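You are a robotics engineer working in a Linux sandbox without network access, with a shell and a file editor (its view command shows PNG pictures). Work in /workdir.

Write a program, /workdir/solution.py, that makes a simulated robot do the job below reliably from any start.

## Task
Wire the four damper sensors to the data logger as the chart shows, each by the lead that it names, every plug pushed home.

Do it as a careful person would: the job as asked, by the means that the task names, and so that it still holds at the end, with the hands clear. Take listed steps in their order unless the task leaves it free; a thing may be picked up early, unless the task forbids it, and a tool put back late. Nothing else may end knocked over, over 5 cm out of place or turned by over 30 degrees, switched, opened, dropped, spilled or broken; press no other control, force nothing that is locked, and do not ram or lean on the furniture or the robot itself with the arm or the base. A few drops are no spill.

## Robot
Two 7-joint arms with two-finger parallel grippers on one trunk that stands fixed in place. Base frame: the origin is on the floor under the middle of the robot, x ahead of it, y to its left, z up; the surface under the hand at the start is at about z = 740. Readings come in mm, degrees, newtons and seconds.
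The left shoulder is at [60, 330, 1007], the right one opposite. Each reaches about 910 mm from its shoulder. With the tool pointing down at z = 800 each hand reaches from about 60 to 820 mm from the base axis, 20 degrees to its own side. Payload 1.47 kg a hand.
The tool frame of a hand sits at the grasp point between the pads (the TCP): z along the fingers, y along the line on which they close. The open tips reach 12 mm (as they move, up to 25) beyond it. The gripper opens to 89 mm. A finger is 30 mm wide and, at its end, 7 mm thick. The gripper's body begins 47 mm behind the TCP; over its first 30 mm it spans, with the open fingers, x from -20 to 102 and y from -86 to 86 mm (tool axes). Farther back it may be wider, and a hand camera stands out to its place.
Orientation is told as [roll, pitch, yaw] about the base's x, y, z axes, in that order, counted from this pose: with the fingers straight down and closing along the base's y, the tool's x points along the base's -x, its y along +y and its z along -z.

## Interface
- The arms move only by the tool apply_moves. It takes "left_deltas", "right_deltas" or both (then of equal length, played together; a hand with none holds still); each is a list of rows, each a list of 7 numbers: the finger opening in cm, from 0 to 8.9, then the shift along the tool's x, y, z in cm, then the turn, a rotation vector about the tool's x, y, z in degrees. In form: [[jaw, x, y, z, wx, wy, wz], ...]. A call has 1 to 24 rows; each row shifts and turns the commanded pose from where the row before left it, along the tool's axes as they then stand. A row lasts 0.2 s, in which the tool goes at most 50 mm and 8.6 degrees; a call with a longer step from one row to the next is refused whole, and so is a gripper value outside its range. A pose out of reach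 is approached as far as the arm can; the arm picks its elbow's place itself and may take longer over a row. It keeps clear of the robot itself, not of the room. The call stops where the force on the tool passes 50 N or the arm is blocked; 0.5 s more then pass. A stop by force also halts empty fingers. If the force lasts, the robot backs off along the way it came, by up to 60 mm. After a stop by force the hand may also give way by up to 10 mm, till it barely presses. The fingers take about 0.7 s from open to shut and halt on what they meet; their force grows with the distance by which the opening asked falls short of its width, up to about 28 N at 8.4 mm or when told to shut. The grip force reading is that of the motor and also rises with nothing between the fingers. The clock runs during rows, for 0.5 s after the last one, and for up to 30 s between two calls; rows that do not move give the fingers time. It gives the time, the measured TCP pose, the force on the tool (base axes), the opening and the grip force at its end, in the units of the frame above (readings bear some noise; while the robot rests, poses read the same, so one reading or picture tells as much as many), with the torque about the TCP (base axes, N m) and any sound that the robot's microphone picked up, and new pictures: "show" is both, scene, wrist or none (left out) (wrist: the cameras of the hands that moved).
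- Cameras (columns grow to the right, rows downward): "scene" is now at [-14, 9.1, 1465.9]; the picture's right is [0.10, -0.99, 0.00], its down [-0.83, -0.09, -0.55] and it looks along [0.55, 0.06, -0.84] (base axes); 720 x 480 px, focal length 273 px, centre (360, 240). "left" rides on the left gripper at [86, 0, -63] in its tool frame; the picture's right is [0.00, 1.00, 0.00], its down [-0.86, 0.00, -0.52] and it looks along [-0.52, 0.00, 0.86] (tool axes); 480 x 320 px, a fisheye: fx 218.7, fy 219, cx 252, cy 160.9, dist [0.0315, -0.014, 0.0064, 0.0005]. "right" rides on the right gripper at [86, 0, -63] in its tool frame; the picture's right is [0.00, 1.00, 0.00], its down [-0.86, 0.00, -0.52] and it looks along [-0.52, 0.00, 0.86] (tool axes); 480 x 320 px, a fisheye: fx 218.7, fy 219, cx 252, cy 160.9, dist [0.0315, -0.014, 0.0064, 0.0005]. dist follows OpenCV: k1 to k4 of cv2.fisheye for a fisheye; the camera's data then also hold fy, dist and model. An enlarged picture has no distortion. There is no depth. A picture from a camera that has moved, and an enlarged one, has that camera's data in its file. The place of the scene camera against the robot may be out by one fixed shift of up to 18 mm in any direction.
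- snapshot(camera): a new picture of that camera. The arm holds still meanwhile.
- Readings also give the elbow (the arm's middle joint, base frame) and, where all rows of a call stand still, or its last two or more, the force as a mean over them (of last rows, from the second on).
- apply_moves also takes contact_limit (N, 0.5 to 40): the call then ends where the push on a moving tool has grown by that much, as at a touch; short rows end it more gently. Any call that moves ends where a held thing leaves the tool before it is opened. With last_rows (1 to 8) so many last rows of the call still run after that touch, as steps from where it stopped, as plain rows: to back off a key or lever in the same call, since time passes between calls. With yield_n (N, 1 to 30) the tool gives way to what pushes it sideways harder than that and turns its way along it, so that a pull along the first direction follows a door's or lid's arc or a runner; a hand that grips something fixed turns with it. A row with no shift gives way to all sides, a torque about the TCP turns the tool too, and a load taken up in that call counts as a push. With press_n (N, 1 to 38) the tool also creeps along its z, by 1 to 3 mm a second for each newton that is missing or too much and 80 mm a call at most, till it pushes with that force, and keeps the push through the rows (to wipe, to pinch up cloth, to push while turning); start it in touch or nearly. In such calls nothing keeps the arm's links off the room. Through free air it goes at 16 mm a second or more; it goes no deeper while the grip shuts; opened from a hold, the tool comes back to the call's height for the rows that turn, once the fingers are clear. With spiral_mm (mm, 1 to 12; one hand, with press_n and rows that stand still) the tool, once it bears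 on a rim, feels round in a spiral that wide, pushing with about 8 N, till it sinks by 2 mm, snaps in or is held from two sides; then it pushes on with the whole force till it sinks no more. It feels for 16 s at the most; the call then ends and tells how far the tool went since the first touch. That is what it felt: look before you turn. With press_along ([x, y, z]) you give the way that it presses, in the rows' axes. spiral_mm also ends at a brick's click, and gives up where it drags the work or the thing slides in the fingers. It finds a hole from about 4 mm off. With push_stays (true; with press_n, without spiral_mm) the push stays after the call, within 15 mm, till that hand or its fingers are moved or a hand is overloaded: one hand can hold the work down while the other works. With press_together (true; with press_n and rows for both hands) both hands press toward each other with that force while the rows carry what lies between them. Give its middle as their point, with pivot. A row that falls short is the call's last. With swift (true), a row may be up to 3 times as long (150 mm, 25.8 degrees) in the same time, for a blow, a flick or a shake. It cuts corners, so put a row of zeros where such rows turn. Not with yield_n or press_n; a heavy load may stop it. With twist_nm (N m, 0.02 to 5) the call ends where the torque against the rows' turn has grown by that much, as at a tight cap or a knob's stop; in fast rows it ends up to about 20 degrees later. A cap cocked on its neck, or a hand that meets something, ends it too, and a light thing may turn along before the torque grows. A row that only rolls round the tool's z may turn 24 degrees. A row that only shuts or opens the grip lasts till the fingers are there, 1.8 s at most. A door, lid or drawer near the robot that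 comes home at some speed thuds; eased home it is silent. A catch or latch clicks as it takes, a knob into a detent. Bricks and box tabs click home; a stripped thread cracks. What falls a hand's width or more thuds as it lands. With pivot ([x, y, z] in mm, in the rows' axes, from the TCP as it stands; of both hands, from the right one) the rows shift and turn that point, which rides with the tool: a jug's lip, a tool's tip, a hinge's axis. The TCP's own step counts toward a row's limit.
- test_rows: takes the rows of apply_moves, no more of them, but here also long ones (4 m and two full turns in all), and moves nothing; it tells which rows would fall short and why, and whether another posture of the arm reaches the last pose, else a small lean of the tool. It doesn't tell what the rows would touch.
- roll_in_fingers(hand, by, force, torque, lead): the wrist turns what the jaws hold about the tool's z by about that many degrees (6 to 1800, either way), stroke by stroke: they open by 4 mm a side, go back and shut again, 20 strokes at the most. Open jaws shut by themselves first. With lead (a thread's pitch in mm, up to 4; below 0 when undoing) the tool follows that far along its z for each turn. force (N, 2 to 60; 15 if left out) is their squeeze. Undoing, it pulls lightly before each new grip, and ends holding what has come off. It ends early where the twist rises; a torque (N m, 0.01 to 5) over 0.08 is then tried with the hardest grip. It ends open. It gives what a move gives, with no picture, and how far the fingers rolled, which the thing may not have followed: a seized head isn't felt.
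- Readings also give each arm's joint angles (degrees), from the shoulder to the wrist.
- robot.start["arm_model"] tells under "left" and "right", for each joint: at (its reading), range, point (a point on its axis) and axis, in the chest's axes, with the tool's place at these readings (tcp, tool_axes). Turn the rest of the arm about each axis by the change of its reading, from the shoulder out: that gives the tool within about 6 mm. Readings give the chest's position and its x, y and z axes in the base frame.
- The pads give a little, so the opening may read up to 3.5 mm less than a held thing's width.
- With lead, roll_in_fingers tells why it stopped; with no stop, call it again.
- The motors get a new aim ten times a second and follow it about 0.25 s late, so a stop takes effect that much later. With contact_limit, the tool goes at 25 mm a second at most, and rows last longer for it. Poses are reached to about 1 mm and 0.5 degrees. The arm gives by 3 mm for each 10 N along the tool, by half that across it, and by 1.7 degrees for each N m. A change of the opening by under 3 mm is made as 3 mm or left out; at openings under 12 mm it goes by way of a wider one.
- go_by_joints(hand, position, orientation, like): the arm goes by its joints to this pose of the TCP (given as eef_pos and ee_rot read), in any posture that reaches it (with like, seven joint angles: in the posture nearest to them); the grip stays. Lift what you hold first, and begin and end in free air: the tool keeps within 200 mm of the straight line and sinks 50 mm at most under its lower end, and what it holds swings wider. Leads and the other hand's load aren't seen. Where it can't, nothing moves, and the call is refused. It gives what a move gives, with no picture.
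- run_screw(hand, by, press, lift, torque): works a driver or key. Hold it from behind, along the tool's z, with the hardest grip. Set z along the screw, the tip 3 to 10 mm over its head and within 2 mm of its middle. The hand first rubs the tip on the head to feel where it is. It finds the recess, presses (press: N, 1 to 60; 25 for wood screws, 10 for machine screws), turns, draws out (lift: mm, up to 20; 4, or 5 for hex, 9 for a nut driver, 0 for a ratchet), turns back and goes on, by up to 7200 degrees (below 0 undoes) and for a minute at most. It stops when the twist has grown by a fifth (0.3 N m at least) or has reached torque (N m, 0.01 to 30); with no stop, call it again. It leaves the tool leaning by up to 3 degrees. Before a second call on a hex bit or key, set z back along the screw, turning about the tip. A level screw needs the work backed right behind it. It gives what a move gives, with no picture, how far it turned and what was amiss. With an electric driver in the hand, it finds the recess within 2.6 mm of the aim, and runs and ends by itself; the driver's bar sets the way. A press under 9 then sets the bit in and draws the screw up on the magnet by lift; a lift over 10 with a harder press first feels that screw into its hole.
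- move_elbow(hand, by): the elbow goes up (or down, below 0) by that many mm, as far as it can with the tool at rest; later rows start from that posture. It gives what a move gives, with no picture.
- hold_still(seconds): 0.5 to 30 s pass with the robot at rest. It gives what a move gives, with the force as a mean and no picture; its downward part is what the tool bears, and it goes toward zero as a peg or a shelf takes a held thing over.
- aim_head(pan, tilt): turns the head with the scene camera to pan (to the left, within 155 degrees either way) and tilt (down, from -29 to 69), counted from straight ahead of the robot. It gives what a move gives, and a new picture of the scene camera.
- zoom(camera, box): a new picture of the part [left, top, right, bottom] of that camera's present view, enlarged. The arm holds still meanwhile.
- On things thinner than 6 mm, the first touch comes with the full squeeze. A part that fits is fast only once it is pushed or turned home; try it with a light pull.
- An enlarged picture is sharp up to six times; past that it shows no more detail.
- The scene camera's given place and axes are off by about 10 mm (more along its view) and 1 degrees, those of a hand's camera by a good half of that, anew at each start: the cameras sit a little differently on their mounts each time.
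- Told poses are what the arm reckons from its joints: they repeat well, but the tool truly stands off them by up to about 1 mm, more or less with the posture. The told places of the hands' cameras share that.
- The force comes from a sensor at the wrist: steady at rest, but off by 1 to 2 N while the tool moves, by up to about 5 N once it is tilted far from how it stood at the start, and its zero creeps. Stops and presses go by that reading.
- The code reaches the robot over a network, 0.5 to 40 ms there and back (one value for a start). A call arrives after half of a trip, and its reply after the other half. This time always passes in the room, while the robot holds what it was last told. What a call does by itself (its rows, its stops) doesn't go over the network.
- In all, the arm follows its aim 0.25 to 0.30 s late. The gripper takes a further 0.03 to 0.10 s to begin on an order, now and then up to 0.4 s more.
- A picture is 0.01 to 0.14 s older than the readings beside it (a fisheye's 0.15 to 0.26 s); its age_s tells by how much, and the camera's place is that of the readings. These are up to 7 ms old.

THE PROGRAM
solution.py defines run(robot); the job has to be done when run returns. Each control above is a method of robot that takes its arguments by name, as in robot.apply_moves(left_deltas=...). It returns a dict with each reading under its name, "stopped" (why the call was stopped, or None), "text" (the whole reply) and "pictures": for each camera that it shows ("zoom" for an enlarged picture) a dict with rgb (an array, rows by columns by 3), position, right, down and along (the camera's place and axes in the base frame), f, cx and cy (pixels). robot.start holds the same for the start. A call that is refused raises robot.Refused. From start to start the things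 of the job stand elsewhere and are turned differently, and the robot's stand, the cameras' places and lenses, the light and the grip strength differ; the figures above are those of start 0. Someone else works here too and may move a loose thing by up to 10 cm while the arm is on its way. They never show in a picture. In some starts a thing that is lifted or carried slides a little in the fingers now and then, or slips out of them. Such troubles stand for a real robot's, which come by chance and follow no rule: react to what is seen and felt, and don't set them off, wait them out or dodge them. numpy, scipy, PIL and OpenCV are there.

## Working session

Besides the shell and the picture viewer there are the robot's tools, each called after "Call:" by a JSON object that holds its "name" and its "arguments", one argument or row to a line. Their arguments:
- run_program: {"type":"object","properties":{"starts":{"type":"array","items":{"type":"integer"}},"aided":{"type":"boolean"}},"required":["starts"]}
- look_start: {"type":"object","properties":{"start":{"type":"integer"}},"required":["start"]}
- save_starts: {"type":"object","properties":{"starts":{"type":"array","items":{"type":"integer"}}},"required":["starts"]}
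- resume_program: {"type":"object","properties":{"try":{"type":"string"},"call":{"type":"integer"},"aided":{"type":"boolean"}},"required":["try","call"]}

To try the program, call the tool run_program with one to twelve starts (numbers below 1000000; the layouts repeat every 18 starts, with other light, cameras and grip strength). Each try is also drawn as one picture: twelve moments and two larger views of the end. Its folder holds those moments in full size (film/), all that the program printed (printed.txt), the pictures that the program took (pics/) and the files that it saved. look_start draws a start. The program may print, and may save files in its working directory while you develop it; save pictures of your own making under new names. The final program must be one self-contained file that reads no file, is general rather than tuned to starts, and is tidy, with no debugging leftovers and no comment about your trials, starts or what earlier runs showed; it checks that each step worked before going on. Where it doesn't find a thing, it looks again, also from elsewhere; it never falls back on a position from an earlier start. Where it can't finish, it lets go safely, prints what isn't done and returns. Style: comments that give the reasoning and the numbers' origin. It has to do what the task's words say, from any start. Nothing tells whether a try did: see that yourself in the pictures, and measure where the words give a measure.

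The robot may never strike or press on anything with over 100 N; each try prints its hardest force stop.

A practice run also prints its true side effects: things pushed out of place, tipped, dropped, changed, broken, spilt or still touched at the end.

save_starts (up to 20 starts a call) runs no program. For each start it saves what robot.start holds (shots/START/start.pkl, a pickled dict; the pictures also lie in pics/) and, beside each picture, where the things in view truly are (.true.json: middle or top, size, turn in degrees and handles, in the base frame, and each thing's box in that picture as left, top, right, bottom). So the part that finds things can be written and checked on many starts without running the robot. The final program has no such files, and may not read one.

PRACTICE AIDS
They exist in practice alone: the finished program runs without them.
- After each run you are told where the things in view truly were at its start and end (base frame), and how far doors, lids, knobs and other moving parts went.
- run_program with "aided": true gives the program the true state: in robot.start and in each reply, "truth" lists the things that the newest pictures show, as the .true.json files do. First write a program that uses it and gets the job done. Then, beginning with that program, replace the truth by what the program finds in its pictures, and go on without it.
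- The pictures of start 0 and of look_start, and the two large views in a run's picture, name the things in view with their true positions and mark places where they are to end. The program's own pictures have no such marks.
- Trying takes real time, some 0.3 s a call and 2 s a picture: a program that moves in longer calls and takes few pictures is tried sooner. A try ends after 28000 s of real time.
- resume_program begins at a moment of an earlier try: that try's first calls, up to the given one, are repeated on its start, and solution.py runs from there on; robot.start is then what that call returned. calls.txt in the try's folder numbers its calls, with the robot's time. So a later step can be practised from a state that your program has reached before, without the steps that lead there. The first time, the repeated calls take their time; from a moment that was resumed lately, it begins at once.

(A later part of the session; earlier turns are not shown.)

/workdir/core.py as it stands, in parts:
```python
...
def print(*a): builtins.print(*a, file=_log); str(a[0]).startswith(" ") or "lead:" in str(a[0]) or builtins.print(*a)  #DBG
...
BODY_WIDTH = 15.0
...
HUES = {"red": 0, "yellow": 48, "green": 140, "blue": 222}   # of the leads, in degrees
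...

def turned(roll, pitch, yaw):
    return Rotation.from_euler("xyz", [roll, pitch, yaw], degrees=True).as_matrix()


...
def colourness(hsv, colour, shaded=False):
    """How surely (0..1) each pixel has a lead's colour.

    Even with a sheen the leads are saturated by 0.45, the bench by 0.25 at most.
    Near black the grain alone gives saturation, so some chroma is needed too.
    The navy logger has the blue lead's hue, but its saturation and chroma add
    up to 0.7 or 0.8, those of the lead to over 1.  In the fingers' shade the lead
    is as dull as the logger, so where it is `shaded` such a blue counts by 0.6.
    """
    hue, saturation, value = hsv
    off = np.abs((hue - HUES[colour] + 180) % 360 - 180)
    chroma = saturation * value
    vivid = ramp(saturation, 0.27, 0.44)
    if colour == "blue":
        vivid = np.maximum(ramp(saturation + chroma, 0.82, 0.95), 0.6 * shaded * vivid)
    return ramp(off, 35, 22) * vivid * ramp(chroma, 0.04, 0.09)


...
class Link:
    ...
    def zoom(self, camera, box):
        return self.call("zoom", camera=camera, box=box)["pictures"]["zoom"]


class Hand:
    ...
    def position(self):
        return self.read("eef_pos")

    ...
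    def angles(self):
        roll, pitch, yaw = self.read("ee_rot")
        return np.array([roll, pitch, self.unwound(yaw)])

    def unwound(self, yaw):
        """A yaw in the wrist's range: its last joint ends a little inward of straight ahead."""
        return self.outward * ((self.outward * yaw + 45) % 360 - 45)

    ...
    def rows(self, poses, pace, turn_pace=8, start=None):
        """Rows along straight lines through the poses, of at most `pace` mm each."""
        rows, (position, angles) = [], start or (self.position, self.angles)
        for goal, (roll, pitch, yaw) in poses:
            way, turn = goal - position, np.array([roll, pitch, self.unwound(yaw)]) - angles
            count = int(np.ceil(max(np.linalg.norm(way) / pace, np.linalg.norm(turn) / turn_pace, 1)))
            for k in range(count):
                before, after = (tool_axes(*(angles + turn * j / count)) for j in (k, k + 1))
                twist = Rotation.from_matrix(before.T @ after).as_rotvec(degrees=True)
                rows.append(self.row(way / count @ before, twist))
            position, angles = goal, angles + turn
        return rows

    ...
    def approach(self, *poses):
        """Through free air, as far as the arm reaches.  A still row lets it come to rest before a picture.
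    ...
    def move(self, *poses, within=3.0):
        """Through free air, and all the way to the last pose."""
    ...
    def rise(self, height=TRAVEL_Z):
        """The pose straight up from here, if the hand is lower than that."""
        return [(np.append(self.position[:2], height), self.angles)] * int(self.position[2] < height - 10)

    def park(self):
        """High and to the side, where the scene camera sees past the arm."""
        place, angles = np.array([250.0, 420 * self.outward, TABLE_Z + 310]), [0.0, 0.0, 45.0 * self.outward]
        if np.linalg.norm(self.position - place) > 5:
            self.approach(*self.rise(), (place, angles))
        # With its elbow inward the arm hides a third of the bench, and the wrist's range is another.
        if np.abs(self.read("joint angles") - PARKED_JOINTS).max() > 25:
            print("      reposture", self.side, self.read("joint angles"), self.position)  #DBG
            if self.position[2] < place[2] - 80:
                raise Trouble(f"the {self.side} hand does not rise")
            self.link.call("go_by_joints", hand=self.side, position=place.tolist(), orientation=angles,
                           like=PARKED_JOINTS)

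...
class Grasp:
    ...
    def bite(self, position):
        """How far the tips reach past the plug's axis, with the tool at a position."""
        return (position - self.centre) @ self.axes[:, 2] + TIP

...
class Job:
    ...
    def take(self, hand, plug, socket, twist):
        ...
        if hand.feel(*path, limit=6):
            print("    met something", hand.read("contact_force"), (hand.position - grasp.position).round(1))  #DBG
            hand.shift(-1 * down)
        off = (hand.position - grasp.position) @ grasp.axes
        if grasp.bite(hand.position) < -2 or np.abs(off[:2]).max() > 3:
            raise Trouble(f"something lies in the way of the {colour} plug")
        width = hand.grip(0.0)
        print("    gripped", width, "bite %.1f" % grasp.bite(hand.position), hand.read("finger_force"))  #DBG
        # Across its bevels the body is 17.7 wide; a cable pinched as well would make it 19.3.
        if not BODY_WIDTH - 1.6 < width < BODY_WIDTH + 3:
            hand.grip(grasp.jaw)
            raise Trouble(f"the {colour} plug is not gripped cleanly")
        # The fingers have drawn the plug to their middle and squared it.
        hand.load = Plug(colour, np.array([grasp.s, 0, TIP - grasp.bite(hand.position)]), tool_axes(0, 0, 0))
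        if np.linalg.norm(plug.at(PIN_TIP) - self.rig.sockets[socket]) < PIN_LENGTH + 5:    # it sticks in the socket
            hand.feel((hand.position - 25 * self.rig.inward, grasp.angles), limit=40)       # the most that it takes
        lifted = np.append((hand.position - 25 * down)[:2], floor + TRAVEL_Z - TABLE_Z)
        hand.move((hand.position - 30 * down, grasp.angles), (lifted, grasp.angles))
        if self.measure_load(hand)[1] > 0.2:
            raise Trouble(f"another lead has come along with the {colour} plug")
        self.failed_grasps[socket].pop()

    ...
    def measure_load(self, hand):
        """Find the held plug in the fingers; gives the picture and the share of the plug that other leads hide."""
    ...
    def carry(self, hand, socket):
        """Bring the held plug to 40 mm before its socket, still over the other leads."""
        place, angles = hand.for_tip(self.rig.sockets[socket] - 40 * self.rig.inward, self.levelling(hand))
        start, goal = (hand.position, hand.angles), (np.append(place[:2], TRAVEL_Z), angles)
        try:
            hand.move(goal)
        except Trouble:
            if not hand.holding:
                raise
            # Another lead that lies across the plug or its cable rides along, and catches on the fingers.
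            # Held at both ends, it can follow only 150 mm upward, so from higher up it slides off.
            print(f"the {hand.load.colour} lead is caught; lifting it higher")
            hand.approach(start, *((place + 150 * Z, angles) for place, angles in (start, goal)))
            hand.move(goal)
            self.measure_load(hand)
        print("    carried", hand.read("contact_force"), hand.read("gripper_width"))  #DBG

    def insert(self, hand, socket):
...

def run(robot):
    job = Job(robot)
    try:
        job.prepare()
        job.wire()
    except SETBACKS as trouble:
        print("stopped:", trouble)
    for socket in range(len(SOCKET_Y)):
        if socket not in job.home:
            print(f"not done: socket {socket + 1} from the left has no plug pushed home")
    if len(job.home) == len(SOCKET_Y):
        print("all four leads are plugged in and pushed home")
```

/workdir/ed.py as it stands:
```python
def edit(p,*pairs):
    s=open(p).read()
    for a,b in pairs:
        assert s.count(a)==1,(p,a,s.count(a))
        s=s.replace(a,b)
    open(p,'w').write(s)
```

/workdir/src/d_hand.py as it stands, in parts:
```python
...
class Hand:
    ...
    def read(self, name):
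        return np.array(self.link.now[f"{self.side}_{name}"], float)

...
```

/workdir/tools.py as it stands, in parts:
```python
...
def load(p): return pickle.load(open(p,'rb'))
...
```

```bash
cd /workdir; grep -v "push \|seen\|  in [0-9]" runs/031_start20011/log.txt | cut -c1-230 | head -90; tail -45 runs/031_start20011/calls.txt | tr '\n' ';'
```

```text
      held 0.66 cov 0.01 [-7.   0.2 18.2] (3.3) green [358.9 -46.6 842.5] d 101 yaw 77 pitch 5.3 err [-0.1  0.4 -0.5] tilt 84
      halted at [369.9   5.4 859. ] [ 0.9 -4.6 -3.3] 15.1 stopped in row 5 (left hand): the force on the tool changed by as much as was asked; the c
the green lead is caught; lifting it higher
      held 0.81 cov 0.00 [-5.4 -0.1 18.1] (-2.5) green [390.6  93.7 841.7] d 69 yaw 1 pitch 0.4 err [-0.4 -0.3 -0.3] tilt 89
    carried [-0.5  0.6 -1. ] 15.1
      held 0.84 cov 0.00 [-6.1 -0.1 18.7] (-1.8) green [433.4  93.6 776.4] d 26 yaw 1 pitch 0.3 err [ 0.4 -0.4 -0.6] tilt 89
    touched True [-0.9  0.7 -0.7] tip [ 1.2 -0.4 -8.8]
    mouth [ 1.2 -1.2 -1.4] 0.85
      held 0.85 cov 0.00 [-5.3 -0.3 18. ] (-2.1) green [442.1  92.9 785.2] d 17 yaw 0 pitch 0.9 err [-0.9 -0.1 -0.8] tilt 89
    judged 8.7 snap True [-2.9  0.9  0.7]
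      reposture left [ -12.6  -55.4   -7.8  144.8   -6.2   90.3 -152.3] [ 249.3  421.1 1048.5]
      loose yellow [ 299.7 -208.7  747.6] d 160 yaw -47 pitch 0.7 err [-0.3  2.3 -0.4] tilt 88
      loose blue [ 243.9 -215.   747.2] d 216 yaw -102 pitch 0.3 err [-1.1  3.   0.2] tilt 90
      loose blue [345.3 311.9 747.4] d 113 yaw 79 pitch -0.2 err [-1.7 -0.1  0.4] tilt 90
  t 277.6 entered [2, 3, 4, 6, 7] home [2, 3, 4, 6, 7]
      costs [('y', 0, 289), ('b', 1, 162), ('b', 5, 193)]
  step blue 1 
      stereo 1.10 blue [346.5 313.3 746.4] d 112 yaw 79 pitch -2.7 err [-0.5  1.3 -0.6] tilt 90
    grasp s -7.0 jaw 26.0 sweep (0, 0) bite 6.1 in way 0 (plain 0) lack -44 [ 0. -0. 79.]
    gripped 15.1 bite 6.3 27.7
      held 0.76 cov 0.00 [-8.4  0.  19.5] (-1.9) blue [346.3 314.4 840.7] d 112 yaw 79 pitch -1.6 err [ 0.3  1.4 -1.3] tilt 90
    carried [-0.2  0.5 -1.1] 15.1
      held 0.63 cov 0.00 [-7.   0.  19.8] (-3.1) blue [433.5 231.3 775.8] d 25 yaw 1 pitch -1.2 err [ 0.5  0.3 -1.2] tilt 90
    touched True [-0.7  0.5 -1.1] tip [ 1.6  0.4 -8.6]
    mouth [ 1.6 -1.  -1.5] 0.92
      held 0.66 cov 0.00 [-7.4 -0.4 19.8] (-3.2) blue [443.1 230.1 784. ] d 16 yaw 0 pitch -1.0 err [ 0.1  0.1 -1. ] tilt 90
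    judged 9.7 snap True [-0.4  0.9 -0.7]
      loose yellow [ 299.6 -208.6  747.7] d 160 yaw -47 pitch 1.8 err [-0.4  2.4 -0.3] tilt 88
      loose blue [ 247.6 -203.3  747.7] d 212 yaw -98 pitch -2.4 err [-1.4  2.7 -0.3] tilt 90
  t 317.9 entered [1, 2, 3, 4, 6, 7] home [1, 2, 3, 4, 6, 7]
      costs [('y', 0, 39), ('b', 5, 192)]
  step yellow 0 
      reach right right hand would fall short: row 6 (row 6: the arm is stretched; short by 40.0 mm and 3.0 degrees; no clear posture reaches the last pose from here; it does with the tool turned by [30.0, 0.0, 0.0] de
      reach right right hand would fall short: row 6 (row 6: the arm is stretched; short by 37.0 mm and 3.0 degrees; no clear posture reaches the last pose from here; it does with the tool turned by [30.0, 0.0, 0.0] de
      reach right right hand would fall short: row 6 (row 6: the arm is stretched; short by 45.0 mm and 4.0 degrees; no clear posture reaches the last pose from here; it does with the tool turned by [30.0, 0.0, 0.0] de
      stereo 1.08 yellow [ 299.7 -212.5  747.2] d 160 yaw -46 pitch -2.0 err [-0.3 -1.5 -0.8] tilt 88
    grasp s -7.0 jaw 26.0 sweep (0, 0) bite 2.3 in way 7 (plain 7) lack -102 [  0.  -0. -46.]
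    gripped 16.8 bite 1.7 27.6
      miss 3.9 twist 0.4
      held 1.05 cov 0.00 [-5.4 -2.2 22.3] (0.9) yellow [ 299.4 -212.5  837.5] d 161 yaw -46 pitch 2.3 err [-0.6 -0.5  0.5] tilt 87
      halted at [ 307.8 -174.4  858. ] [ 6.7 -2.6 -4.7] 16.8 stopped in row 4 (left hand): the force on the tool changed by as much as was asked; the c
the yellow lead is caught; lifting it higher
      halted at [ 303.7 -204.6  869.4] [ 5.1 -0.1 -4.9] 16.8 stopped in row 4 (left hand): the force on the tool changed by as much as was asked; the c
    laying at [ 285. -232.  766.] from [ 295. -207.  748.]
      halted at [ 295.6 -224.5  857.6] [ 4.9  1.1 -3.6] 16.8 stopped in row 5 (left hand): the force on the tool changed by as much as was asked; the c
      reposture left [-41.  -55.   84.5 119.9  56.3  77.  175.2] [285.2 -76.2 899.7]
trying again: the left hand does not rise
      reposture left [-41.1 -55.   84.6 119.7  56.2  77.1 175.2] [285.3 -76.7 899.5]
trying again: the left hand does not rise
      reposture left [-41.1 -55.   84.6 119.7  56.2  77.1 175.2] [285.2 -76.6 899.5]
trying again: the left hand does not rise
      reposture left [-41.1 -55.   84.6 119.7  56.2  77.1 175.2] [285.2 -76.6 899.5]
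trying again: the left hand does not rise
      reposture left [-41.1 -55.   84.6 119.7  56.2  77.1 175.2] [285.2 -76.6 899.5]
trying again: the left hand does not rise
      reposture left [-41.1 -55.   84.6 119.7  56.2  77.1 175.2] [285.2 -76.6 899.5]
trying again: the left hand does not rise
      reposture left [-41.1 -55.   84.6 119.7  56.2  77.1 175.2] [285.2 -76.7 899.5]
trying again: the left hand does not rise
      reposture left [-41.1 -55.   84.6 119.7  56.2  77.1 175.2] [285.2 -76.6 899.5]
trying again: the left hand does not rise
      reposture left [-41.1 -55.   84.6 119.7  56.2  77.1 175.2] [285.2 -76.7 899.5]
trying again: the left hand does not rise
      reposture left [-41.1 -55.   84.6 119.7  56.2  77.1 175.2] [285.2 -76.6 899.5]
trying again: the left hand does not rise
      reposture left [-41.1 -55.   84.6 119.7  56.2  77.1 175.2] [285.2 -76.6 899.5]
trying again: the left hand does not rise
254 310.4 s apply_moves;255 311.1 s apply_moves;256 311.9 s apply_moves;257 312.6 s apply_moves;258 313.8 s apply_moves;259 313.8 s zoom;260 315.2 s apply_moves;261 317.9 s apply_moves;262 317.9 s zoom;263 318.0 s zoom;264 319.7 s test_rows;265 319.7 s test_rows;266 319.8 s test_rows;267 319.8 s test_rows;268 325.2 s apply_moves;269 327.9 s apply_moves;270 327.9 s zoom;271 330.0 s apply_moves;272 330.0 s zoom;273 331.8 s test_rows;274 333.0 s apply_moves;275 334.9 s apply_moves;276 340.5 s apply_moves;277 344.8 s apply_moves;278 345.8 s apply_moves;279 345.8 s zoom;280 348.5 s apply_moves;281 349.6 s apply_moves;282 351.7 s apply_moves;283 352.9 s apply_moves;284 355.9 s apply_moves;285 357.0 s apply_moves;286 362.6 s apply_moves;287 363.5 s apply_moves;288 365.3 s apply_moves;289 366.0 s apply_moves;290 366.8 s apply_moves;291 367.5 s apply_moves;292 368.3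 s apply_moves;293 369.0 s apply_moves;294 369.8 s apply_moves;295 370.6 s apply_moves;296 371.3 s apply_moves;297 372.1 s apply_moves;298 372.8 s apply_moves;
```

View /workdir/runs/031_start20011/film.png

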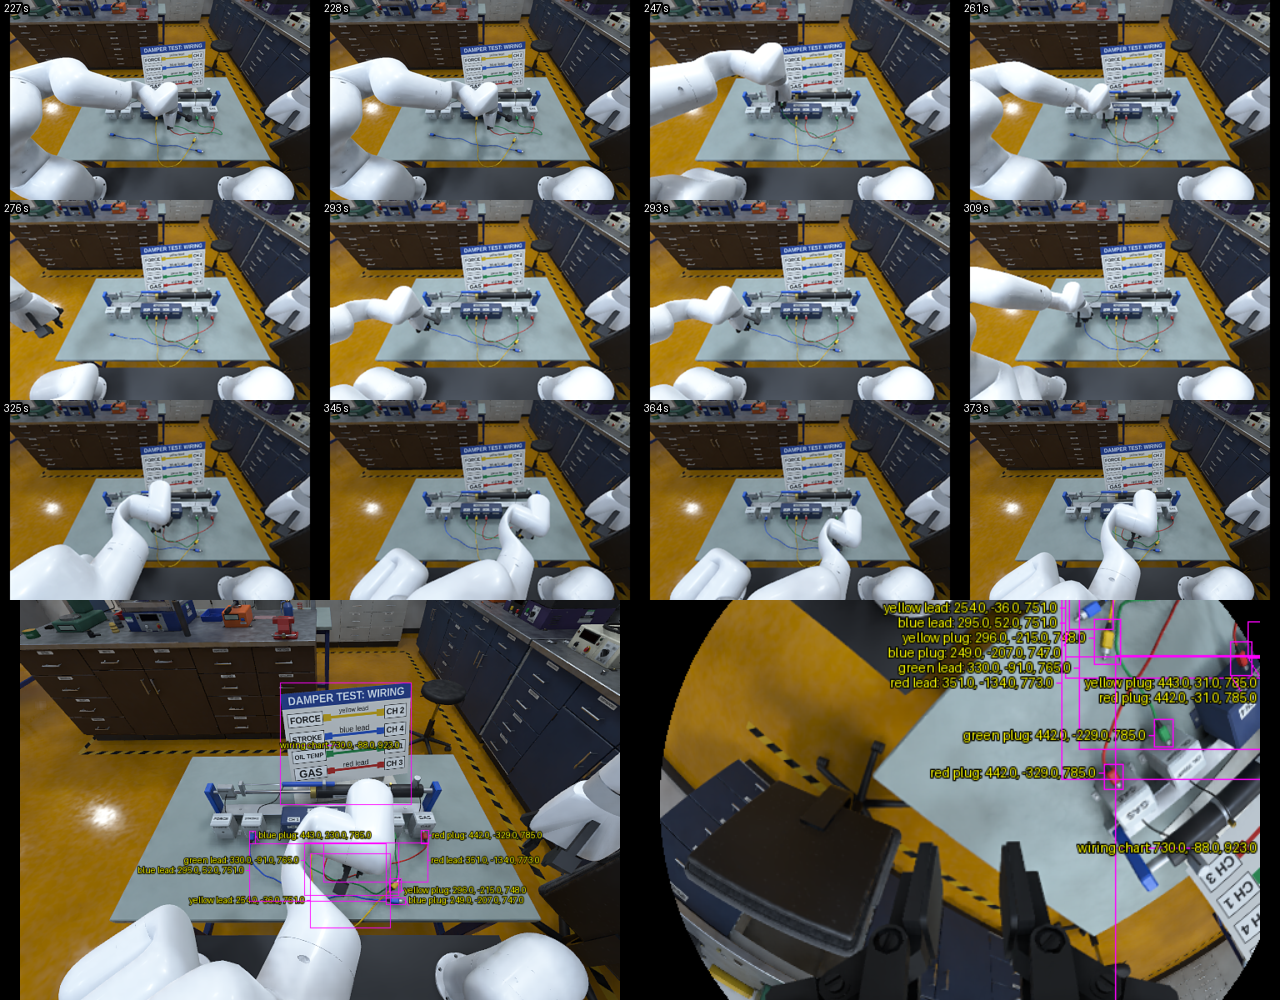

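```bash
cd /workdir; ls runs/031_start20011/pics | grep png | tail -8; python3 - <<'EOF'
import cv2,numpy as np,glob,pickle
p=sorted(glob.glob('runs/031_start20011/pics/*zoom.png'))[-5:]
ims=[cv2.resize(cv2.imread(x),(480,400 if cv2.imread(x).shape[0]>cv2.imread(x).shape[1]*0.8 else 320)) for x in p]
ims=[cv2.copyMakeBorder(i,0,400-i.shape[0],0,0,cv2.BORDER_CONSTANT) for i in ims]+[np.zeros((400,480,3),np.uint8)]
cv2.imwrite('v/snag4.png',np.vstack([np.hstack(ims[:3]),np.hstack(ims[3:6])]))
f=sorted(glob.glob('shots/*/start.pkl'))
s=pickle.load(open(f[0],'rb'))
for side in('left','right'):
    m=s['arm_model'][side]; J=m['joints'] if 'joints' in m else m
    print(side,[j['range'] for j in J] if isinstance(J,list) else J)
d=[]
for x in f:
    s=pickle.load(open(x,'rb'))
    for side,o in(('left',1),('right',-1)): d.append(s[side+'_joint angles'][-1]-o*s[side+'_ee_rot'][2])
print(len(d),np.percentile(d,[0,5,50,95,100]))
EOF
```

```text
278_zoom.png
283_zoom.png
296_zoom.png
299_zoom.png
300_zoom.png
308_zoom.png
310_zoom.png
318_zoom.png
left {'at': [67.19, -38.31, -26.97, 121.16, -16.38, 93.95, -135.64], 'range': [[-175.0, 175.0], [-116.0, 118.0], [-175.0, 175.0], [-3.0, 181.0], [-175.0, 175.0], [-95.0, 178.0], [-175.0, 175.0]], 'point': [[60.0, 330.0, 0.0], [60.0, 330.0, 0.0], [-10.4, 497.4, 229.9], [25.8, 472.8, 258.9], [282.0, 253.2, 356.0], [282.0, 253.2, 356.0], [336.3, 200.3, 258.8]], 'axis': [[0.0, 0.0, -1.0], [0.9218, 0.3877, 0.0], [0.2403, -0.5714, -0.7847], [0.6836, 0.6735, -0.2811], [-0.7141, 0.6969, -0.0668], [0.6984, 0.7157, 0.0002], [0.0013, -0.0016, 1.0]], 'slides': [False, False, False, False, False, False, False], 'tcp': [336.1, 200.5, 109.0], 'tool_axes': [[-1.0, -0.001, 0.0013], [-0.001, 1.0, 0.0016], [-0.0013, 0.0016, -1.0]]}
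right {'at': [27.5, -2.62, 4.12, 111.68, 0.2, 70.92, -148.46], 'range': [[-175.0, 175.0], [-116.0, 118.0], [-175.0, 175.0], [-3.0, 181.0], [-175.0, 175.0], [-95.0, 178.0], [-175.0, 175.0]], 'point': [[60.0, -330.0, 0.0], [60.0, -330.0, 0.0], [48.1, -336.2, 292.7], [92.8, -308.7, 295.1], [390.1, -125.8, 256.5], [390.1, -125.8, 256.5], [454.9, -86.0, 159.5]], 'axis': [[0.0, 0.0, 1.0], [-0.4617, 0.887, 0.0], [-0.0405, -0.0211, 0.999], [-0.5242, 0.8516, -0.0033], [0.8055, 0.4945, -0.3266], [-0.5232, 0.8522, 0.0], [0.0003, 0.0002, -1.0]], 'slides': [False, False, False, False, False, False, False], 'tcp': [454.9, -86.0, 9.7], 'tool_axes': [[-1.0, -0.0002, -0.0003], [-0.0002, 1.0, 0.0002], [0.0003, 0.0002, -1.0]]}
76 [-159.9   -155.475 -140.55  -134.8    153.1  ]
```

View /workdir/v/snag4.png

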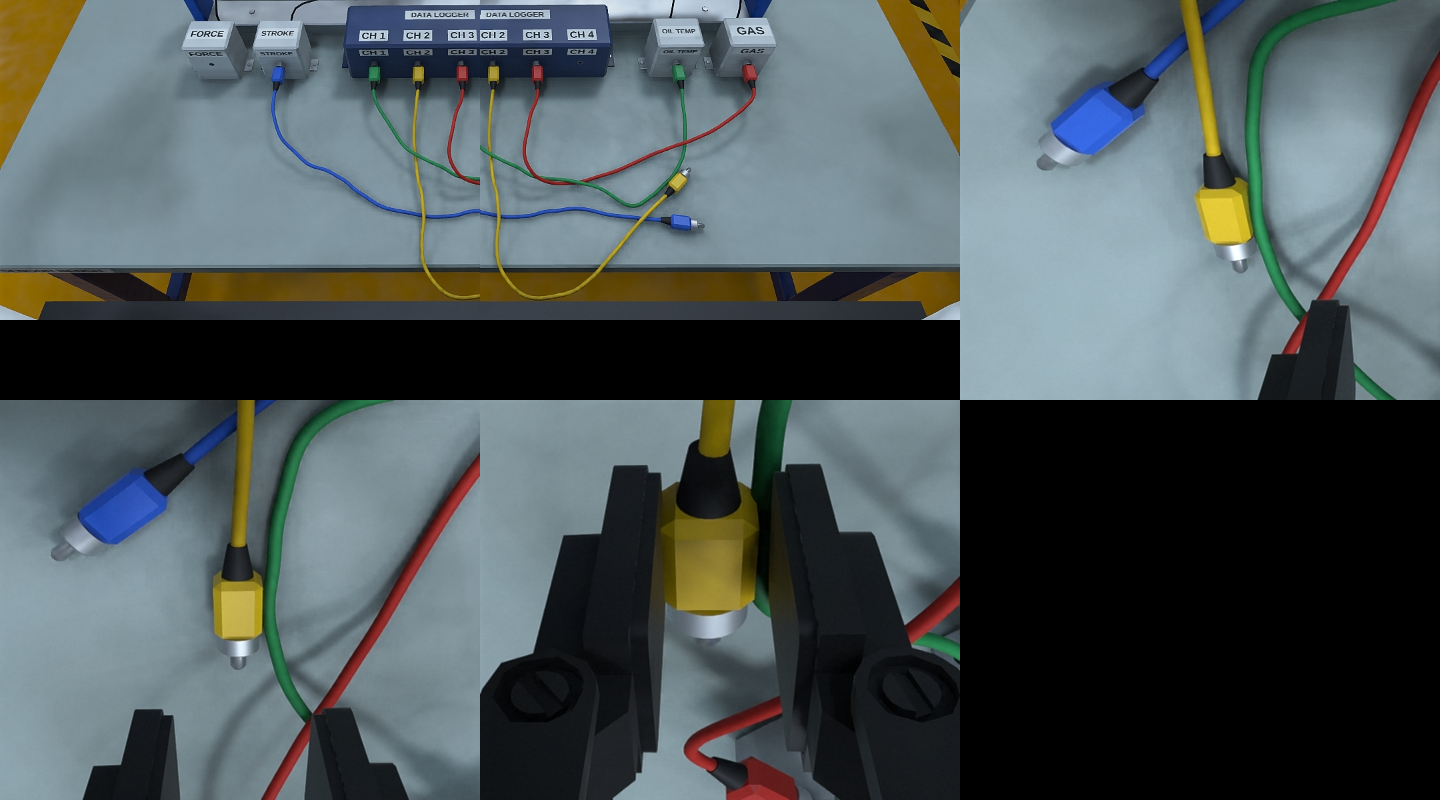

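```bash
cd /workdir; python3 - <<'EOF'
import glob,re,numpy as np,pickle
v=[]
for f in glob.glob('runs/0[123]*/log.txt')+glob.glob('runs/01[0-9]_*/printed.txt'):
    t=open(f).read()
    for m in re.finditer(r'gripped (\S+) bite.*\n(?:.*miss.*\n)*\s+held (\S+) cov (\S+) \[(.*?)\]',t):
        v.append((float(m[1]),float(m[2]),float(m[3]),float(m[4].split()[1]),f))
a=np.array([x[:4] for x in v]); print(len(a)); print('width',np.percentile(a[:,0],[0,5,50,95,99,100])); print('|y|',np.percentile(abs(a[:,3]),[50,95,99,100]))
for x in v:
    if abs(x[3])>0.8 or x[0]>15.8: print(x)
for x in sorted(glob.glob('shots/*/start.pkl')):
    s=pickle.load(open(x,'rb'))
    for side,o in(('left',1),('right',-1)):
        if s[side+'_joint angles'][-1]>-100: print(x,side,s[side+'_joint angles'],s[side+'_ee_rot'],s[side+'_eef_pos'])
EOF
grep -n "angles\b" src/d_hand.py | cut -c1-150
```

```text
297
width [14.7   14.7   15.1   15.7   16.404 16.8  ]
|y| [0.6   1.2   1.508 2.2  ]
(15.1, 0.83, 0.0, 1.0, 'runs/022_start62/log.txt')
(15.1, 1.07, 0.0, 1.0, 'runs/022_start62/log.txt')
(15.6, 0.87, 0.0, 1.1, 'runs/022_start62/log.txt')
(14.8, 0.83, 0.0, 1.2, 'runs/022_start62/log.txt')
(14.8, 0.98, 0.0, 1.1, 'runs/022_start66/log.txt')
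(14.8, 0.94, 0.0, -1.5, 'runs/022_start56/log.txt')
(15.1, 0.87, 0.0, -1.0, 'runs/022_start56/log.txt')
(15.1, 1.01, 0.0, -1.0, 'runs/022_start56/log.txt')
(15.1, 0.7, 0.0, -1.0, 'runs/022_start56/log.txt')
(14.8, 1.05, 0.0, -1.2, 'runs/022_start56/log.txt')
(14.9, 1.06, 0.0, -1.0, 'runs/029_start88/log.txt')
(15.5, 0.97, 0.0, -1.3, 'runs/029_start88/log.txt')
(14.7, 1.0, 0.0, 1.2, 'runs/029_start85/log.txt')
(14.7, 1.06, 0.0, 1.1, 'runs/029_start85/log.txt')
(14.7, 0.9, 0.0, 0.9, 'runs/029_start85/log.txt')
(14.7, 0.68, 0.0, 1.0, 'runs/029_start85/log.txt')
(16.8, 1.05, 0.0, -2.2, 'runs/031_start20011/log.txt')
(15.2, 1.06, 0.0, -1.1, 'runs/022_start54/log.txt')
(14.8, 0.95, 0.0, -1.1, 'runs/022_start54/log.txt')
(14.8, 0.83, 0.0, -0.9, 'runs/022_start54/log.txt')
(14.8, 0.96, 0.0, -1.2, 'runs/022_start58/log.txt')
(14.8, 1.05, 0.0, -1.0, 'runs/022_start58/log.txt')
(15.6, 0.89, 0.0, -1.3, 'runs/022_start58/log.txt')
(15.2, 1.07, 0.0, -1.2, 'runs/024_start58/log.txt')
(15.2, 1.07, 0.0, 1.2, 'runs/022_start64/log.txt')
(14.8, 0.84, 0.0, 1.7, 'runs/022_start64/log.txt')
(14.8, 1.07, 0.0, 1.1, 'runs/022_start64/log.txt')
(14.8, 1.03, 0.0, -1.1, 'runs/022_start60/log.txt')
(15.1, 0.72, 0.01, -1.0, 'runs/022_start60/log.txt')
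(15.2, 0.84, 0.0, -1.0, 'runs/022_start68/log.txt')
(16.0, 1.01, 0.0, -0.6, 'runs/022_start68/log.txt')
(15.2, 1.05, 0.0, -1.1, 'runs/022_start63/log.txt')
(15.2, 1.02, 0.0, -0.9, 'runs/022_start63/log.txt')
(15.2, 0.99, 0.0, -0.9, 'runs/022_start63/log.txt')
(14.8, 1.05, 0.0, -1.1, 'runs/022_start63/log.txt')
(15.2, 0.87, 0.0, -1.0, 'runs/022_start63/log.txt')
(16.0, 0.92, 0.0, -1.0, 'runs/019_start42/printed.txt')
(15.1, 0.88, 0.0, -1.1, 'runs/019_start42/printed.txt')
(16.0, 0.59, 0.0, -0.7, 'runs/019_start42/printed.txt')
(14.8, 1.06, 0.0, -1.4, 'runs/019_start42/printed.txt')
(14.8, 0.58, 0.0, 0.9, 'runs/016_start27/printed.txt')
(15.1, 1.01, 0.0, 0.9, 'runs/016_start27/printed.txt')
(15.4, 0.95, 0.0, -1.4, 'runs/019_start19/printed.txt')
(14.7, 0.93, 0.0, -1.1, 'runs/019_start19/printed.txt')
(15.4, 0.83, 0.0, -0.9, 'runs/019_start19/printed.txt')
(14.7, 0.75, 0.0, -0.9, 'runs/019_start19/printed.txt')
(15.4, 0.66, 0.0, -1.3, 'runs/019_start19/printed.txt')
(15.1, 0.73, 0.02, -1.4, 'runs/016_start18/printed.txt')
(15.3, 0.96, 0.0, 0.9, 'runs/019_start45/printed.txt')
(14.7, 0.72, 0.0, 1.1, 'runs/019_start45/printed.txt')
(15.3, 0.76, 0.0, 0.9, 'runs/019_start45/printed.txt')
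(15.3, 0.66, 0.0, 1.2, 'runs/019_start45/printed.txt')
(15.1, 0.89, 0.0, 0.9, 'runs/016_start30/printed.txt')
(14.8, 0.98, 0.0, 1.0, 'runs/014_start17/printed.txt')
(16.3, 0.9, 0.0, 1.2, 'runs/014_start17/printed.txt')
(14.7, 0.93, 0.0, -0.9, 'runs/019_start21/printed.txt')
(14.7, 0.83, 0.0, -0.9, 'runs/019_start21/printed.txt')
(15.0, 0.43, 0.0, -1.0, 'runs/019_start21/printed.txt')
(16.8, 0.45, 0.0, -0.1, 'runs/014_start8/printed.txt')
(16.0, 0.98, 0.0, 0.4, 'runs/019_start23/printed.txt')
(14.8, 1.04, 0.0, -1.0, 'runs/019_start23/printed.txt')
(15.2, 0.84, 0.0, -1.0, 'runs/019_start23/printed.txt')
(15.2, 0.76, 0.0, -1.0, 'runs/019_start23/printed.txt')
(14.8, 0.84, 0.0, 0.9, 'runs/019_start33/printed.txt')
(16.0, 0.98, 0.0, 1.7, 'runs/019_start33/printed.txt')
(14.8, 0.75, 0.0, 1.2, 'runs/014_start4/printed.txt')
(16.4, 0.81, 0.0, 0.7, 'runs/019_start46/printed.txt')
(14.7, 0.92, 0.0, 1.0, 'runs/016_start20/printed.txt')
(15.2, 0.99, 0.0, 1.5, 'runs/016_start29/printed.txt')
(15.2, 0.98, 0.0, 1.1, 'runs/016_start29/printed.txt')
(16.3, 0.59, 0.02, -0.4, 'runs/016_start29/printed.txt')
(16.5, 0.88, 0.0, -0.3, 'runs/019_start34/printed.txt')
(16.0, 1.04, 0.0, -0.3, 'runs/016_start24/printed.txt')
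(15.2, 0.88, 0.0, 0.9, 'runs/016_start24/printed.txt')
(15.2, 0.9, 0.0, 0.9, 'runs/019_start31/printed.txt')
(16.0, 1.01, 0.0, -0.7, 'runs/019_start31/printed.txt')
(15.1, 1.03, 0.0, -1.1, 'runs/019_start25/printed.txt')
(15.1, 0.75, 0.0, -0.9, 'runs/019_start25/printed.txt')
shots/27/start.pkl right [-67.5, -37.6, 48.4, 119.5, 27.2, 87.8, 153.1] [0.0, 0.0, 0.0] [429.9, -333.6, 1069.3]
shots/45/start.pkl right [-60.4, -38.5, 45.4, 130.4, 26.8, 80.0, 152.9] [0.0, 0.0, 0.1] [411.5, -339.9, 1021.6]
64:    def angles(self):
92:    def for_tip(self, place, angles):
94:        return place - tool_axes(*angles) @ self.load.at(PIN_TIP), angles
111:        rows, (position, angles) = [], start or (self.position, self.angles)
113:            way, turn = goal - position, np.array([roll, pitch, self.unwound(yaw)]) - angles
116:                before, after = (tool_axes(*(angles + turn * j / count)) for j in (k, k + 1))
119:            position, angles = goal, angles + turn
155:            goal, angles = poses[0]
157:            twist = Rotation.from_matrix(self.axes.T @ tool_axes(*angles)).magnitude()
184:        return [(np.append(self.position[:2], height), self.angles)] * int(self.position[2] < height - 10)
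188:        place, angles = np.array([250.0, 420 * self.outward, TABLE_Z + 310]), [0.0, 0.0, 45.0 * self.outward]
190:            self.approach(*self.rise(), (place, angles))
192:        if np.abs(self.read("joint angles") - PARKED_JOINTS).max() > 25:
193:            print("      reposture", self.side, self.read("joint angles"), self.position)  #DBG
196:            self.link.call("go_by_joints", hand=self.side, position=place.tolist(), orientation=angles,
204:        pose = self.position, self.angles
207:        joints = self.read("joint angles") * [1, -1, 1, 1, 1, 1, 1]
211:        print("      shoulder turned", joints, self.read("joint angles"), self.link.now["text"][:80])  #DBG
```

```bash
cd /workdir; cat > /tmp/e5.py <<'EOF'
import sys; sys.path.insert(0,'/workdir')
from ed import edit
edit('src/a_head.py',
("""def turned(roll, pitch, yaw):""","""def wrapped(angle):
    return (angle + 180) % 360 - 180


def turned(roll, pitch, yaw):"""),
("""    off = np.abs((hue - HUES[colour] + 180) % 360 - 180)""","""    off = np.abs(wrapped(hue - HUES[colour]))"""))
edit('src/d_hand.py',
('''        roll, pitch, yaw = self.read("ee_rot")
        return np.array([roll, pitch, self.unwound(yaw)])
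''','''        """The orientation, with the yaw wound as the wrist is: its last joint reads 110 to 210 less."""
        roll, pitch, yaw = self.read("ee_rot")
        near = self.outward * (self.read("joint angles")[-1] + 160)
        return np.array([roll, pitch, near + wrapped(yaw - near)])
'''),
("""            count = int(np.ceil(max(np.linalg.norm(way) / pace""","""            if abs(wrapped(turn[2])) < 20:      # at the end of the range, a small turn must not go the long way round
                turn[2] = wrapped(turn[2])
            count = int(np.ceil(max(np.linalg.norm(way) / pace"""),
("""            if self.position[2] < place[2] - 80:
""","""            self.approach(*self.rise(place[2]))         # the way by the joints swings, so it has to begin high up
            if self.position[2] < place[2] - 80:
"""))
edit('src/f_job.py',
("""        if self.measure_load(hand)[1] > 0.2:
""","""        _, covered = self.measure_load(hand)
        # As the pads give, a pinched cable may widen the grip only a little, but it sets the plug 2 mm aside.
        if covered > 0.2 or width > BODY_WIDTH + 1.2 and abs(hand.load.middle[1]) > 1.5:
"""),
("""        # Across its bevels the body is 17.7 wide; a cable pinched as well would make it 19.3.
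""","""        # Across its bevels the body is 17.7 wide; anything wider is not the plug alone.
"""),
("""            print(f"the {hand.load.colour} lead is caught; lifting it higher")
""","""            print(f"the {hand.load.colour} lead is caught; lifting it higher")
            self.failed_grasps[socket].append(hand.grasp.kind)
"""))
EOF
python3 /tmp/e5.py && ./build.sh && python3 names.py core.py && python3 harness.py runs/029_start20011 "[1,2,3,4,6,7]" "[1,2,3,4,6,7]"; sed -n '/def angles/,/def force/p;/def rows/,/def play/p;/def park/,/def turn_sh/p' src/d_hand.py
```

```text
undefined set()
unknown attrs {'LOOKS', 'setter'}
unused ['run']
    def angles(self):
        """The orientation, with the yaw wound as the wrist is: its last joint reads 110 to 210 less."""
        roll, pitch, yaw = self.read("ee_rot")
        near = self.outward * (self.read("joint angles")[-1] + 160)
        return np.array([roll, pitch, near + wrapped(yaw - near)])

    def unwound(self, yaw):
        """A yaw in the wrist's range: its last joint ends a little inward of straight ahead."""
        return self.outward * ((self.outward * yaw + 45) % 360 - 45)

    @property
    def force(self):
    def rows(self, poses, pace, turn_pace=8, start=None):
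        """Rows along straight lines through the poses, of at most `pace` mm each."""
        rows, (position, angles) = [], start or (self.position, self.angles)
        for goal, (roll, pitch, yaw) in poses:
            way, turn = goal - position, np.array([roll, pitch, self.unwound(yaw)]) - angles
            if abs(wrapped(turn[2])) < 20:      # at the end of the range, a small turn must not go the long way round
                turn[2] = wrapped(turn[2])
            count = int(np.ceil(max(np.linalg.norm(way) / pace, np.linalg.norm(turn) / turn_pace, 1)))
            for k in range(count):
                before, after = (tool_axes(*(angles + turn * j / count)) for j in (k, k + 1))
                twist = Rotation.from_matrix(before.T @ after).as_rotvec(degrees=True)
                rows.append(self.row(way / count @ before, twist))
            position, angles = goal, angles + turn
        return rows

    def play(self, rows, **options):
    def park(self):
        """High and to the side, where the scene camera sees past the arm."""
        place, angles = np.array([250.0, 420 * self.outward, TABLE_Z + 310]), [0.0, 0.0, 45.0 * self.outward]
        if np.linalg.norm(self.position - place) > 5:
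            self.approach(*self.rise(), (place, angles))
        # With its elbow inward the arm hides a third of the bench, and the wrist's range is another.
        if np.abs(self.read("joint angles") - PARKED_JOINTS).max() > 25:
            print("      reposture", self.side, self.read("joint angles"), self.position)  #DBG
            self.approach(*self.rise(place[2]))         # the way by the joints swings, so it has to begin high up
            if self.position[2] < place[2] - 80:
                raise Trouble(f"the {self.side} hand does not rise")
            self.link.call("go_by_joints", hand=self.side, position=place.tolist(), orientation=angles,
                           like=PARKED_JOINTS)

    def turn_shoulder(self):
```

Call:
{"name": "resume_program", "arguments": {
  "try": "031_start20011",
  "call": 261,
  "aided": true
}}

```text
start 20011: the program ran to its end; ended at 426 s after 74 calls; force stops 0; side effects: none; picture: runs/032_start20011/film.png
truly, at the start (base frame, mm): yellow lead middle [374.0, -135.0, 743.0]; yellow plug middle [371.0, 135.0, 747.0], turned -99.0 degrees; yellow plug middle [378.0, -404.0, 747.0], turned -82.0 degrees; blue lead middle [296.0, 47.0, 743.0]; blue plug middle [347.0, 312.0, 747.0], turned -97.0 degrees; blue plug middle [245.0, -218.0, 747.0], turned -107.0 degrees; green lead middle [395.0, -54.0, 744.0]; green plug middle [418.0, 213.0, 748.0], turned -102.0 degrees; green plug middle [393.0, -323.0, 747.0], turned -84.0 degrees; red lead middle [402.0, 123.0, 743.0]; red plug middle [380.0, 392.0, 747.0], turned -69.0 degrees; red plug middle [422.0, -146.0, 747.0], turned -84.0 degrees; wiring chart middle [730.0, -88.0, 923.0], turned -81.0 degrees
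truly, at the end (base frame, mm): yellow lead middle [325.0, 167.0, 764.0]; yellow plug middle [442.0, 330.0, 786.0], turned 90.0 degrees; yellow plug middle [443.0, 31.0, 785.0], turned 161.0 degrees; blue lead middle [325.0, 66.0, 761.0]; blue plug middle [443.0, 230.0, 785.0], turned -42.0 degrees; blue plug middle [443.0, -93.0, 785.0], turned 39.0 degrees; green lead middle [331.0, -90.0, 762.0]; green plug middle [443.0, 93.0, 785.0], turned 144.0 degrees; green plug middle [443.0, -230.0, 785.0], turned -162.0 degrees; red lead middle [347.0, -135.0, 771.0]; red plug middle [442.0, -31.0, 785.0], turned 96.0 degrees; red plug middle [442.0, -329.0, 785.0], turned -60.0 degrees
home [0, 1, 2, 3, 4, 5, 6, 7]
```

```bash
cd /workdir; grep "step\|grasp s\|gripped\|halted\|reposture" runs/032_start20011/log.txt | cut -c1-150; python3 - <<'EOF'
s=open('/workdir/core.py').read()
s=s[:s.index('\ndef run(robot):')]
open('/workdir/solution.py','w').write(s+'''
def run(robot):
    job = Job(robot)
    def show(t, h): print(t, h.side, h.position.round(), h.angles.round(1), h.read("joint angles").round(), job.link.now["time_s"])
    show("stuck", job.hands[0])
    job.hands[0].park()
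    show("parked", job.hands[0])
    for h in job.hands:
        for y in (200, -200):
            o = h.outward
            p = np.array([320.0, y * o, 900])
            for yaw in (-47, -43, -47, -43):
                try:
                    h.move((p, (0, 0, yaw * o)))
                except Trouble as e:
                    print(e)
                show(yaw, h)
            h.park()
            show("parked", h)
''')
EOF
```

```text
  step yellow 0 
    grasp s -7.0 jaw 26.0 sweep (0, 0) bite 2.3 in way 7 (plain 7) lack -102 [  0.  -0. -46.]
    gripped 15.1 bite 1.6 28.1
  step blue 5 
    grasp s -7.0 jaw 26.0 sweep (0, 0) bite 6.1 in way 0 (plain 0) lack -134 [  0.  -0. -95.]
    gripped 15.1 bite 6.0 27.4
```

Call:
{"name": "resume_program", "arguments": {
  "try": "031_start20011",
  "call": 288,
  "aided": true
}}

```text
start 20011: the program ran to its end; ended at 456 s after 34 calls; force stops 0; side effects: none; picture: runs/033_start20011/film.png
truly, at the start (base frame, mm): yellow lead middle [374.0, -135.0, 743.0]; yellow plug middle [371.0, 135.0, 747.0], turned -99.0 degrees; yellow plug middle [378.0, -404.0, 747.0], turned -82.0 degrees; blue lead middle [296.0, 47.0, 743.0]; blue plug middle [347.0, 312.0, 747.0], turned -97.0 degrees; blue plug middle [245.0, -218.0, 747.0], turned -107.0 degrees; green lead middle [395.0, -54.0, 744.0]; green plug middle [418.0, 213.0, 748.0], turned -102.0 degrees; green plug middle [393.0, -323.0, 747.0], turned -84.0 degrees; red lead middle [402.0, 123.0, 743.0]; red plug middle [380.0, 392.0, 747.0], turned -69.0 degrees; red plug middle [422.0, -146.0, 747.0], turned -84.0 degrees; wiring chart middle [730.0, -88.0, 923.0], turned -81.0 degrees
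truly, at the end (base frame, mm): yellow lead middle [254.0, -36.0, 751.0]; yellow plug middle [296.0, -215.0, 748.0], turned 43.0 degrees; yellow plug middle [443.0, 31.0, 785.0], turned 163.0 degrees; blue lead middle [295.0, 52.0, 751.0]; blue plug middle [443.0, 230.0, 785.0], turned -70.0 degrees; blue plug middle [249.0, -207.0, 747.0], turned 112.0 degrees; green lead middle [330.0, -91.0, 765.0]; green plug middle [443.0, 93.0, 785.0], turned 103.0 degrees; green plug middle [442.0, -229.0, 785.0], turned -59.0 degrees; red lead middle [351.0, -134.0, 773.0]; red plug middle [442.0, -31.0, 785.0], turned 35.0 degrees; red plug middle [442.0, -329.0, 785.0], turned -77.0 degrees
stuck left [285. -76. 900.] [ 4.000e-01 -3.000e-01  3.339e+02] [-41. -55.  84. 120.  56.  77. 175.] 365.3
parked left [ 249.  420. 1051.] [ 0.1 -0.1 45.1] [  37.  -71.  -30.  142.  -29.  104. -116.] 374.1
-47 left [320. 200. 900.] [-2.000e-01  3.000e-01  3.129e+02] [-26. -47.  49. 154.  37.  66. 128.] 382.3
-43 left [320. 200. 900.] [ 4.000e-01 -3.000e-01  3.168e+02] [-26. -48.  50. 155.  38.  66. 131.] 383.2
-47 left [320. 200. 900.] [ -0.5   0.  313.2] [-26. -47.  49. 155.  38.  66. 128.] 384.2
-43 left [320. 200. 900.] [4.00e-01 1.00e-01 3.17e+02] [-26. -48.  50. 155.  38.  66. 132.] 385.1
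parked left [ 250.  421. 1050.] [-0.3  0.2 45.1] [  37.  -71.  -30.  142.  -29.  104. -117.] 393.4
-47 left [ 319. -199.  897.] [  0.    0.5 312.8] [106.  40. -57.  91.  36.  69. 175.] 401.7
-43 left [ 321. -200.  900.] [ 1.000e-01 -5.000e-01  3.173e+02] [112.  46. -66.  90.  44.  72. 175.] 402.6
-47 left [ 320. -199.  900.] [  0.    0.5 312.8] [110.  46. -65.  90.  43.  73. 172.] 403.6
-43 left [ 320. -200.  899.] [-2.000e-01 -5.000e-01  3.169e+02] [111.  46. -66.  91.  44.  72. 175.] 404.5
parked left [ 249.  420. 1051.] [ 0.  -0.1 44.9] [  21.  -64.  -24.  143.  -22.   98. -129.] 417.3
-47 right [ 320. -200.  901.] [-1.000e-01  1.000e-01 -3.131e+02] [-35. -57.  56. 154.  46.  74. 121.] 425.4
-43 right [ 320. -201.  899.] [ 3.000e-01 -3.000e-01 -3.169e+02] [-36. -57.  56. 154.  47.  74. 124.] 426.4
-47 right [ 320. -199.  900.] [-3.000e-01  2.000e-01 -3.131e+02] [-35. -56.  56. 153.  46.  73. 121.] 427.3
-43 right [ 320. -200.  900.] [ 1.00e-01 -1.00e-01 -3.17e+02] [-36. -57.  56. 154.  46.  74. 124.] 428.3
parked right [ 250. -420. 1051.] [  0.1   0.  -45. ] [  28.  -66.  -27.  142.  -25.  100. -124.] 436.6
-47 right [318. 199. 899.] [ 1.000e-01  3.000e-01 -3.129e+02] [-65. -54. 104.  89.  53.  79. 167.] 444.7
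-43 right [320. 200. 901.] [-3.000e-01  0.000e+00 -3.167e+02] [-65. -55. 104.  89.  54.  79. 170.] 445.7
-47 right [320. 200. 900.] [ 3.000e-01  1.000e-01 -3.131e+02] [-66. -54. 104.  89.  54.  79. 167.] 446.6
-43 right [320. 200. 900.] [ 1.00e-01 -1.00e-01 -3.17e+02] [-65. -55. 104.  89.  54.  79. 170.] 447.6
parked right [ 248. -420. 1051.] [  0.4   0.  -45.3] [  30.  -68.  -28.  143.  -26.  101. -121.] 455.9
```

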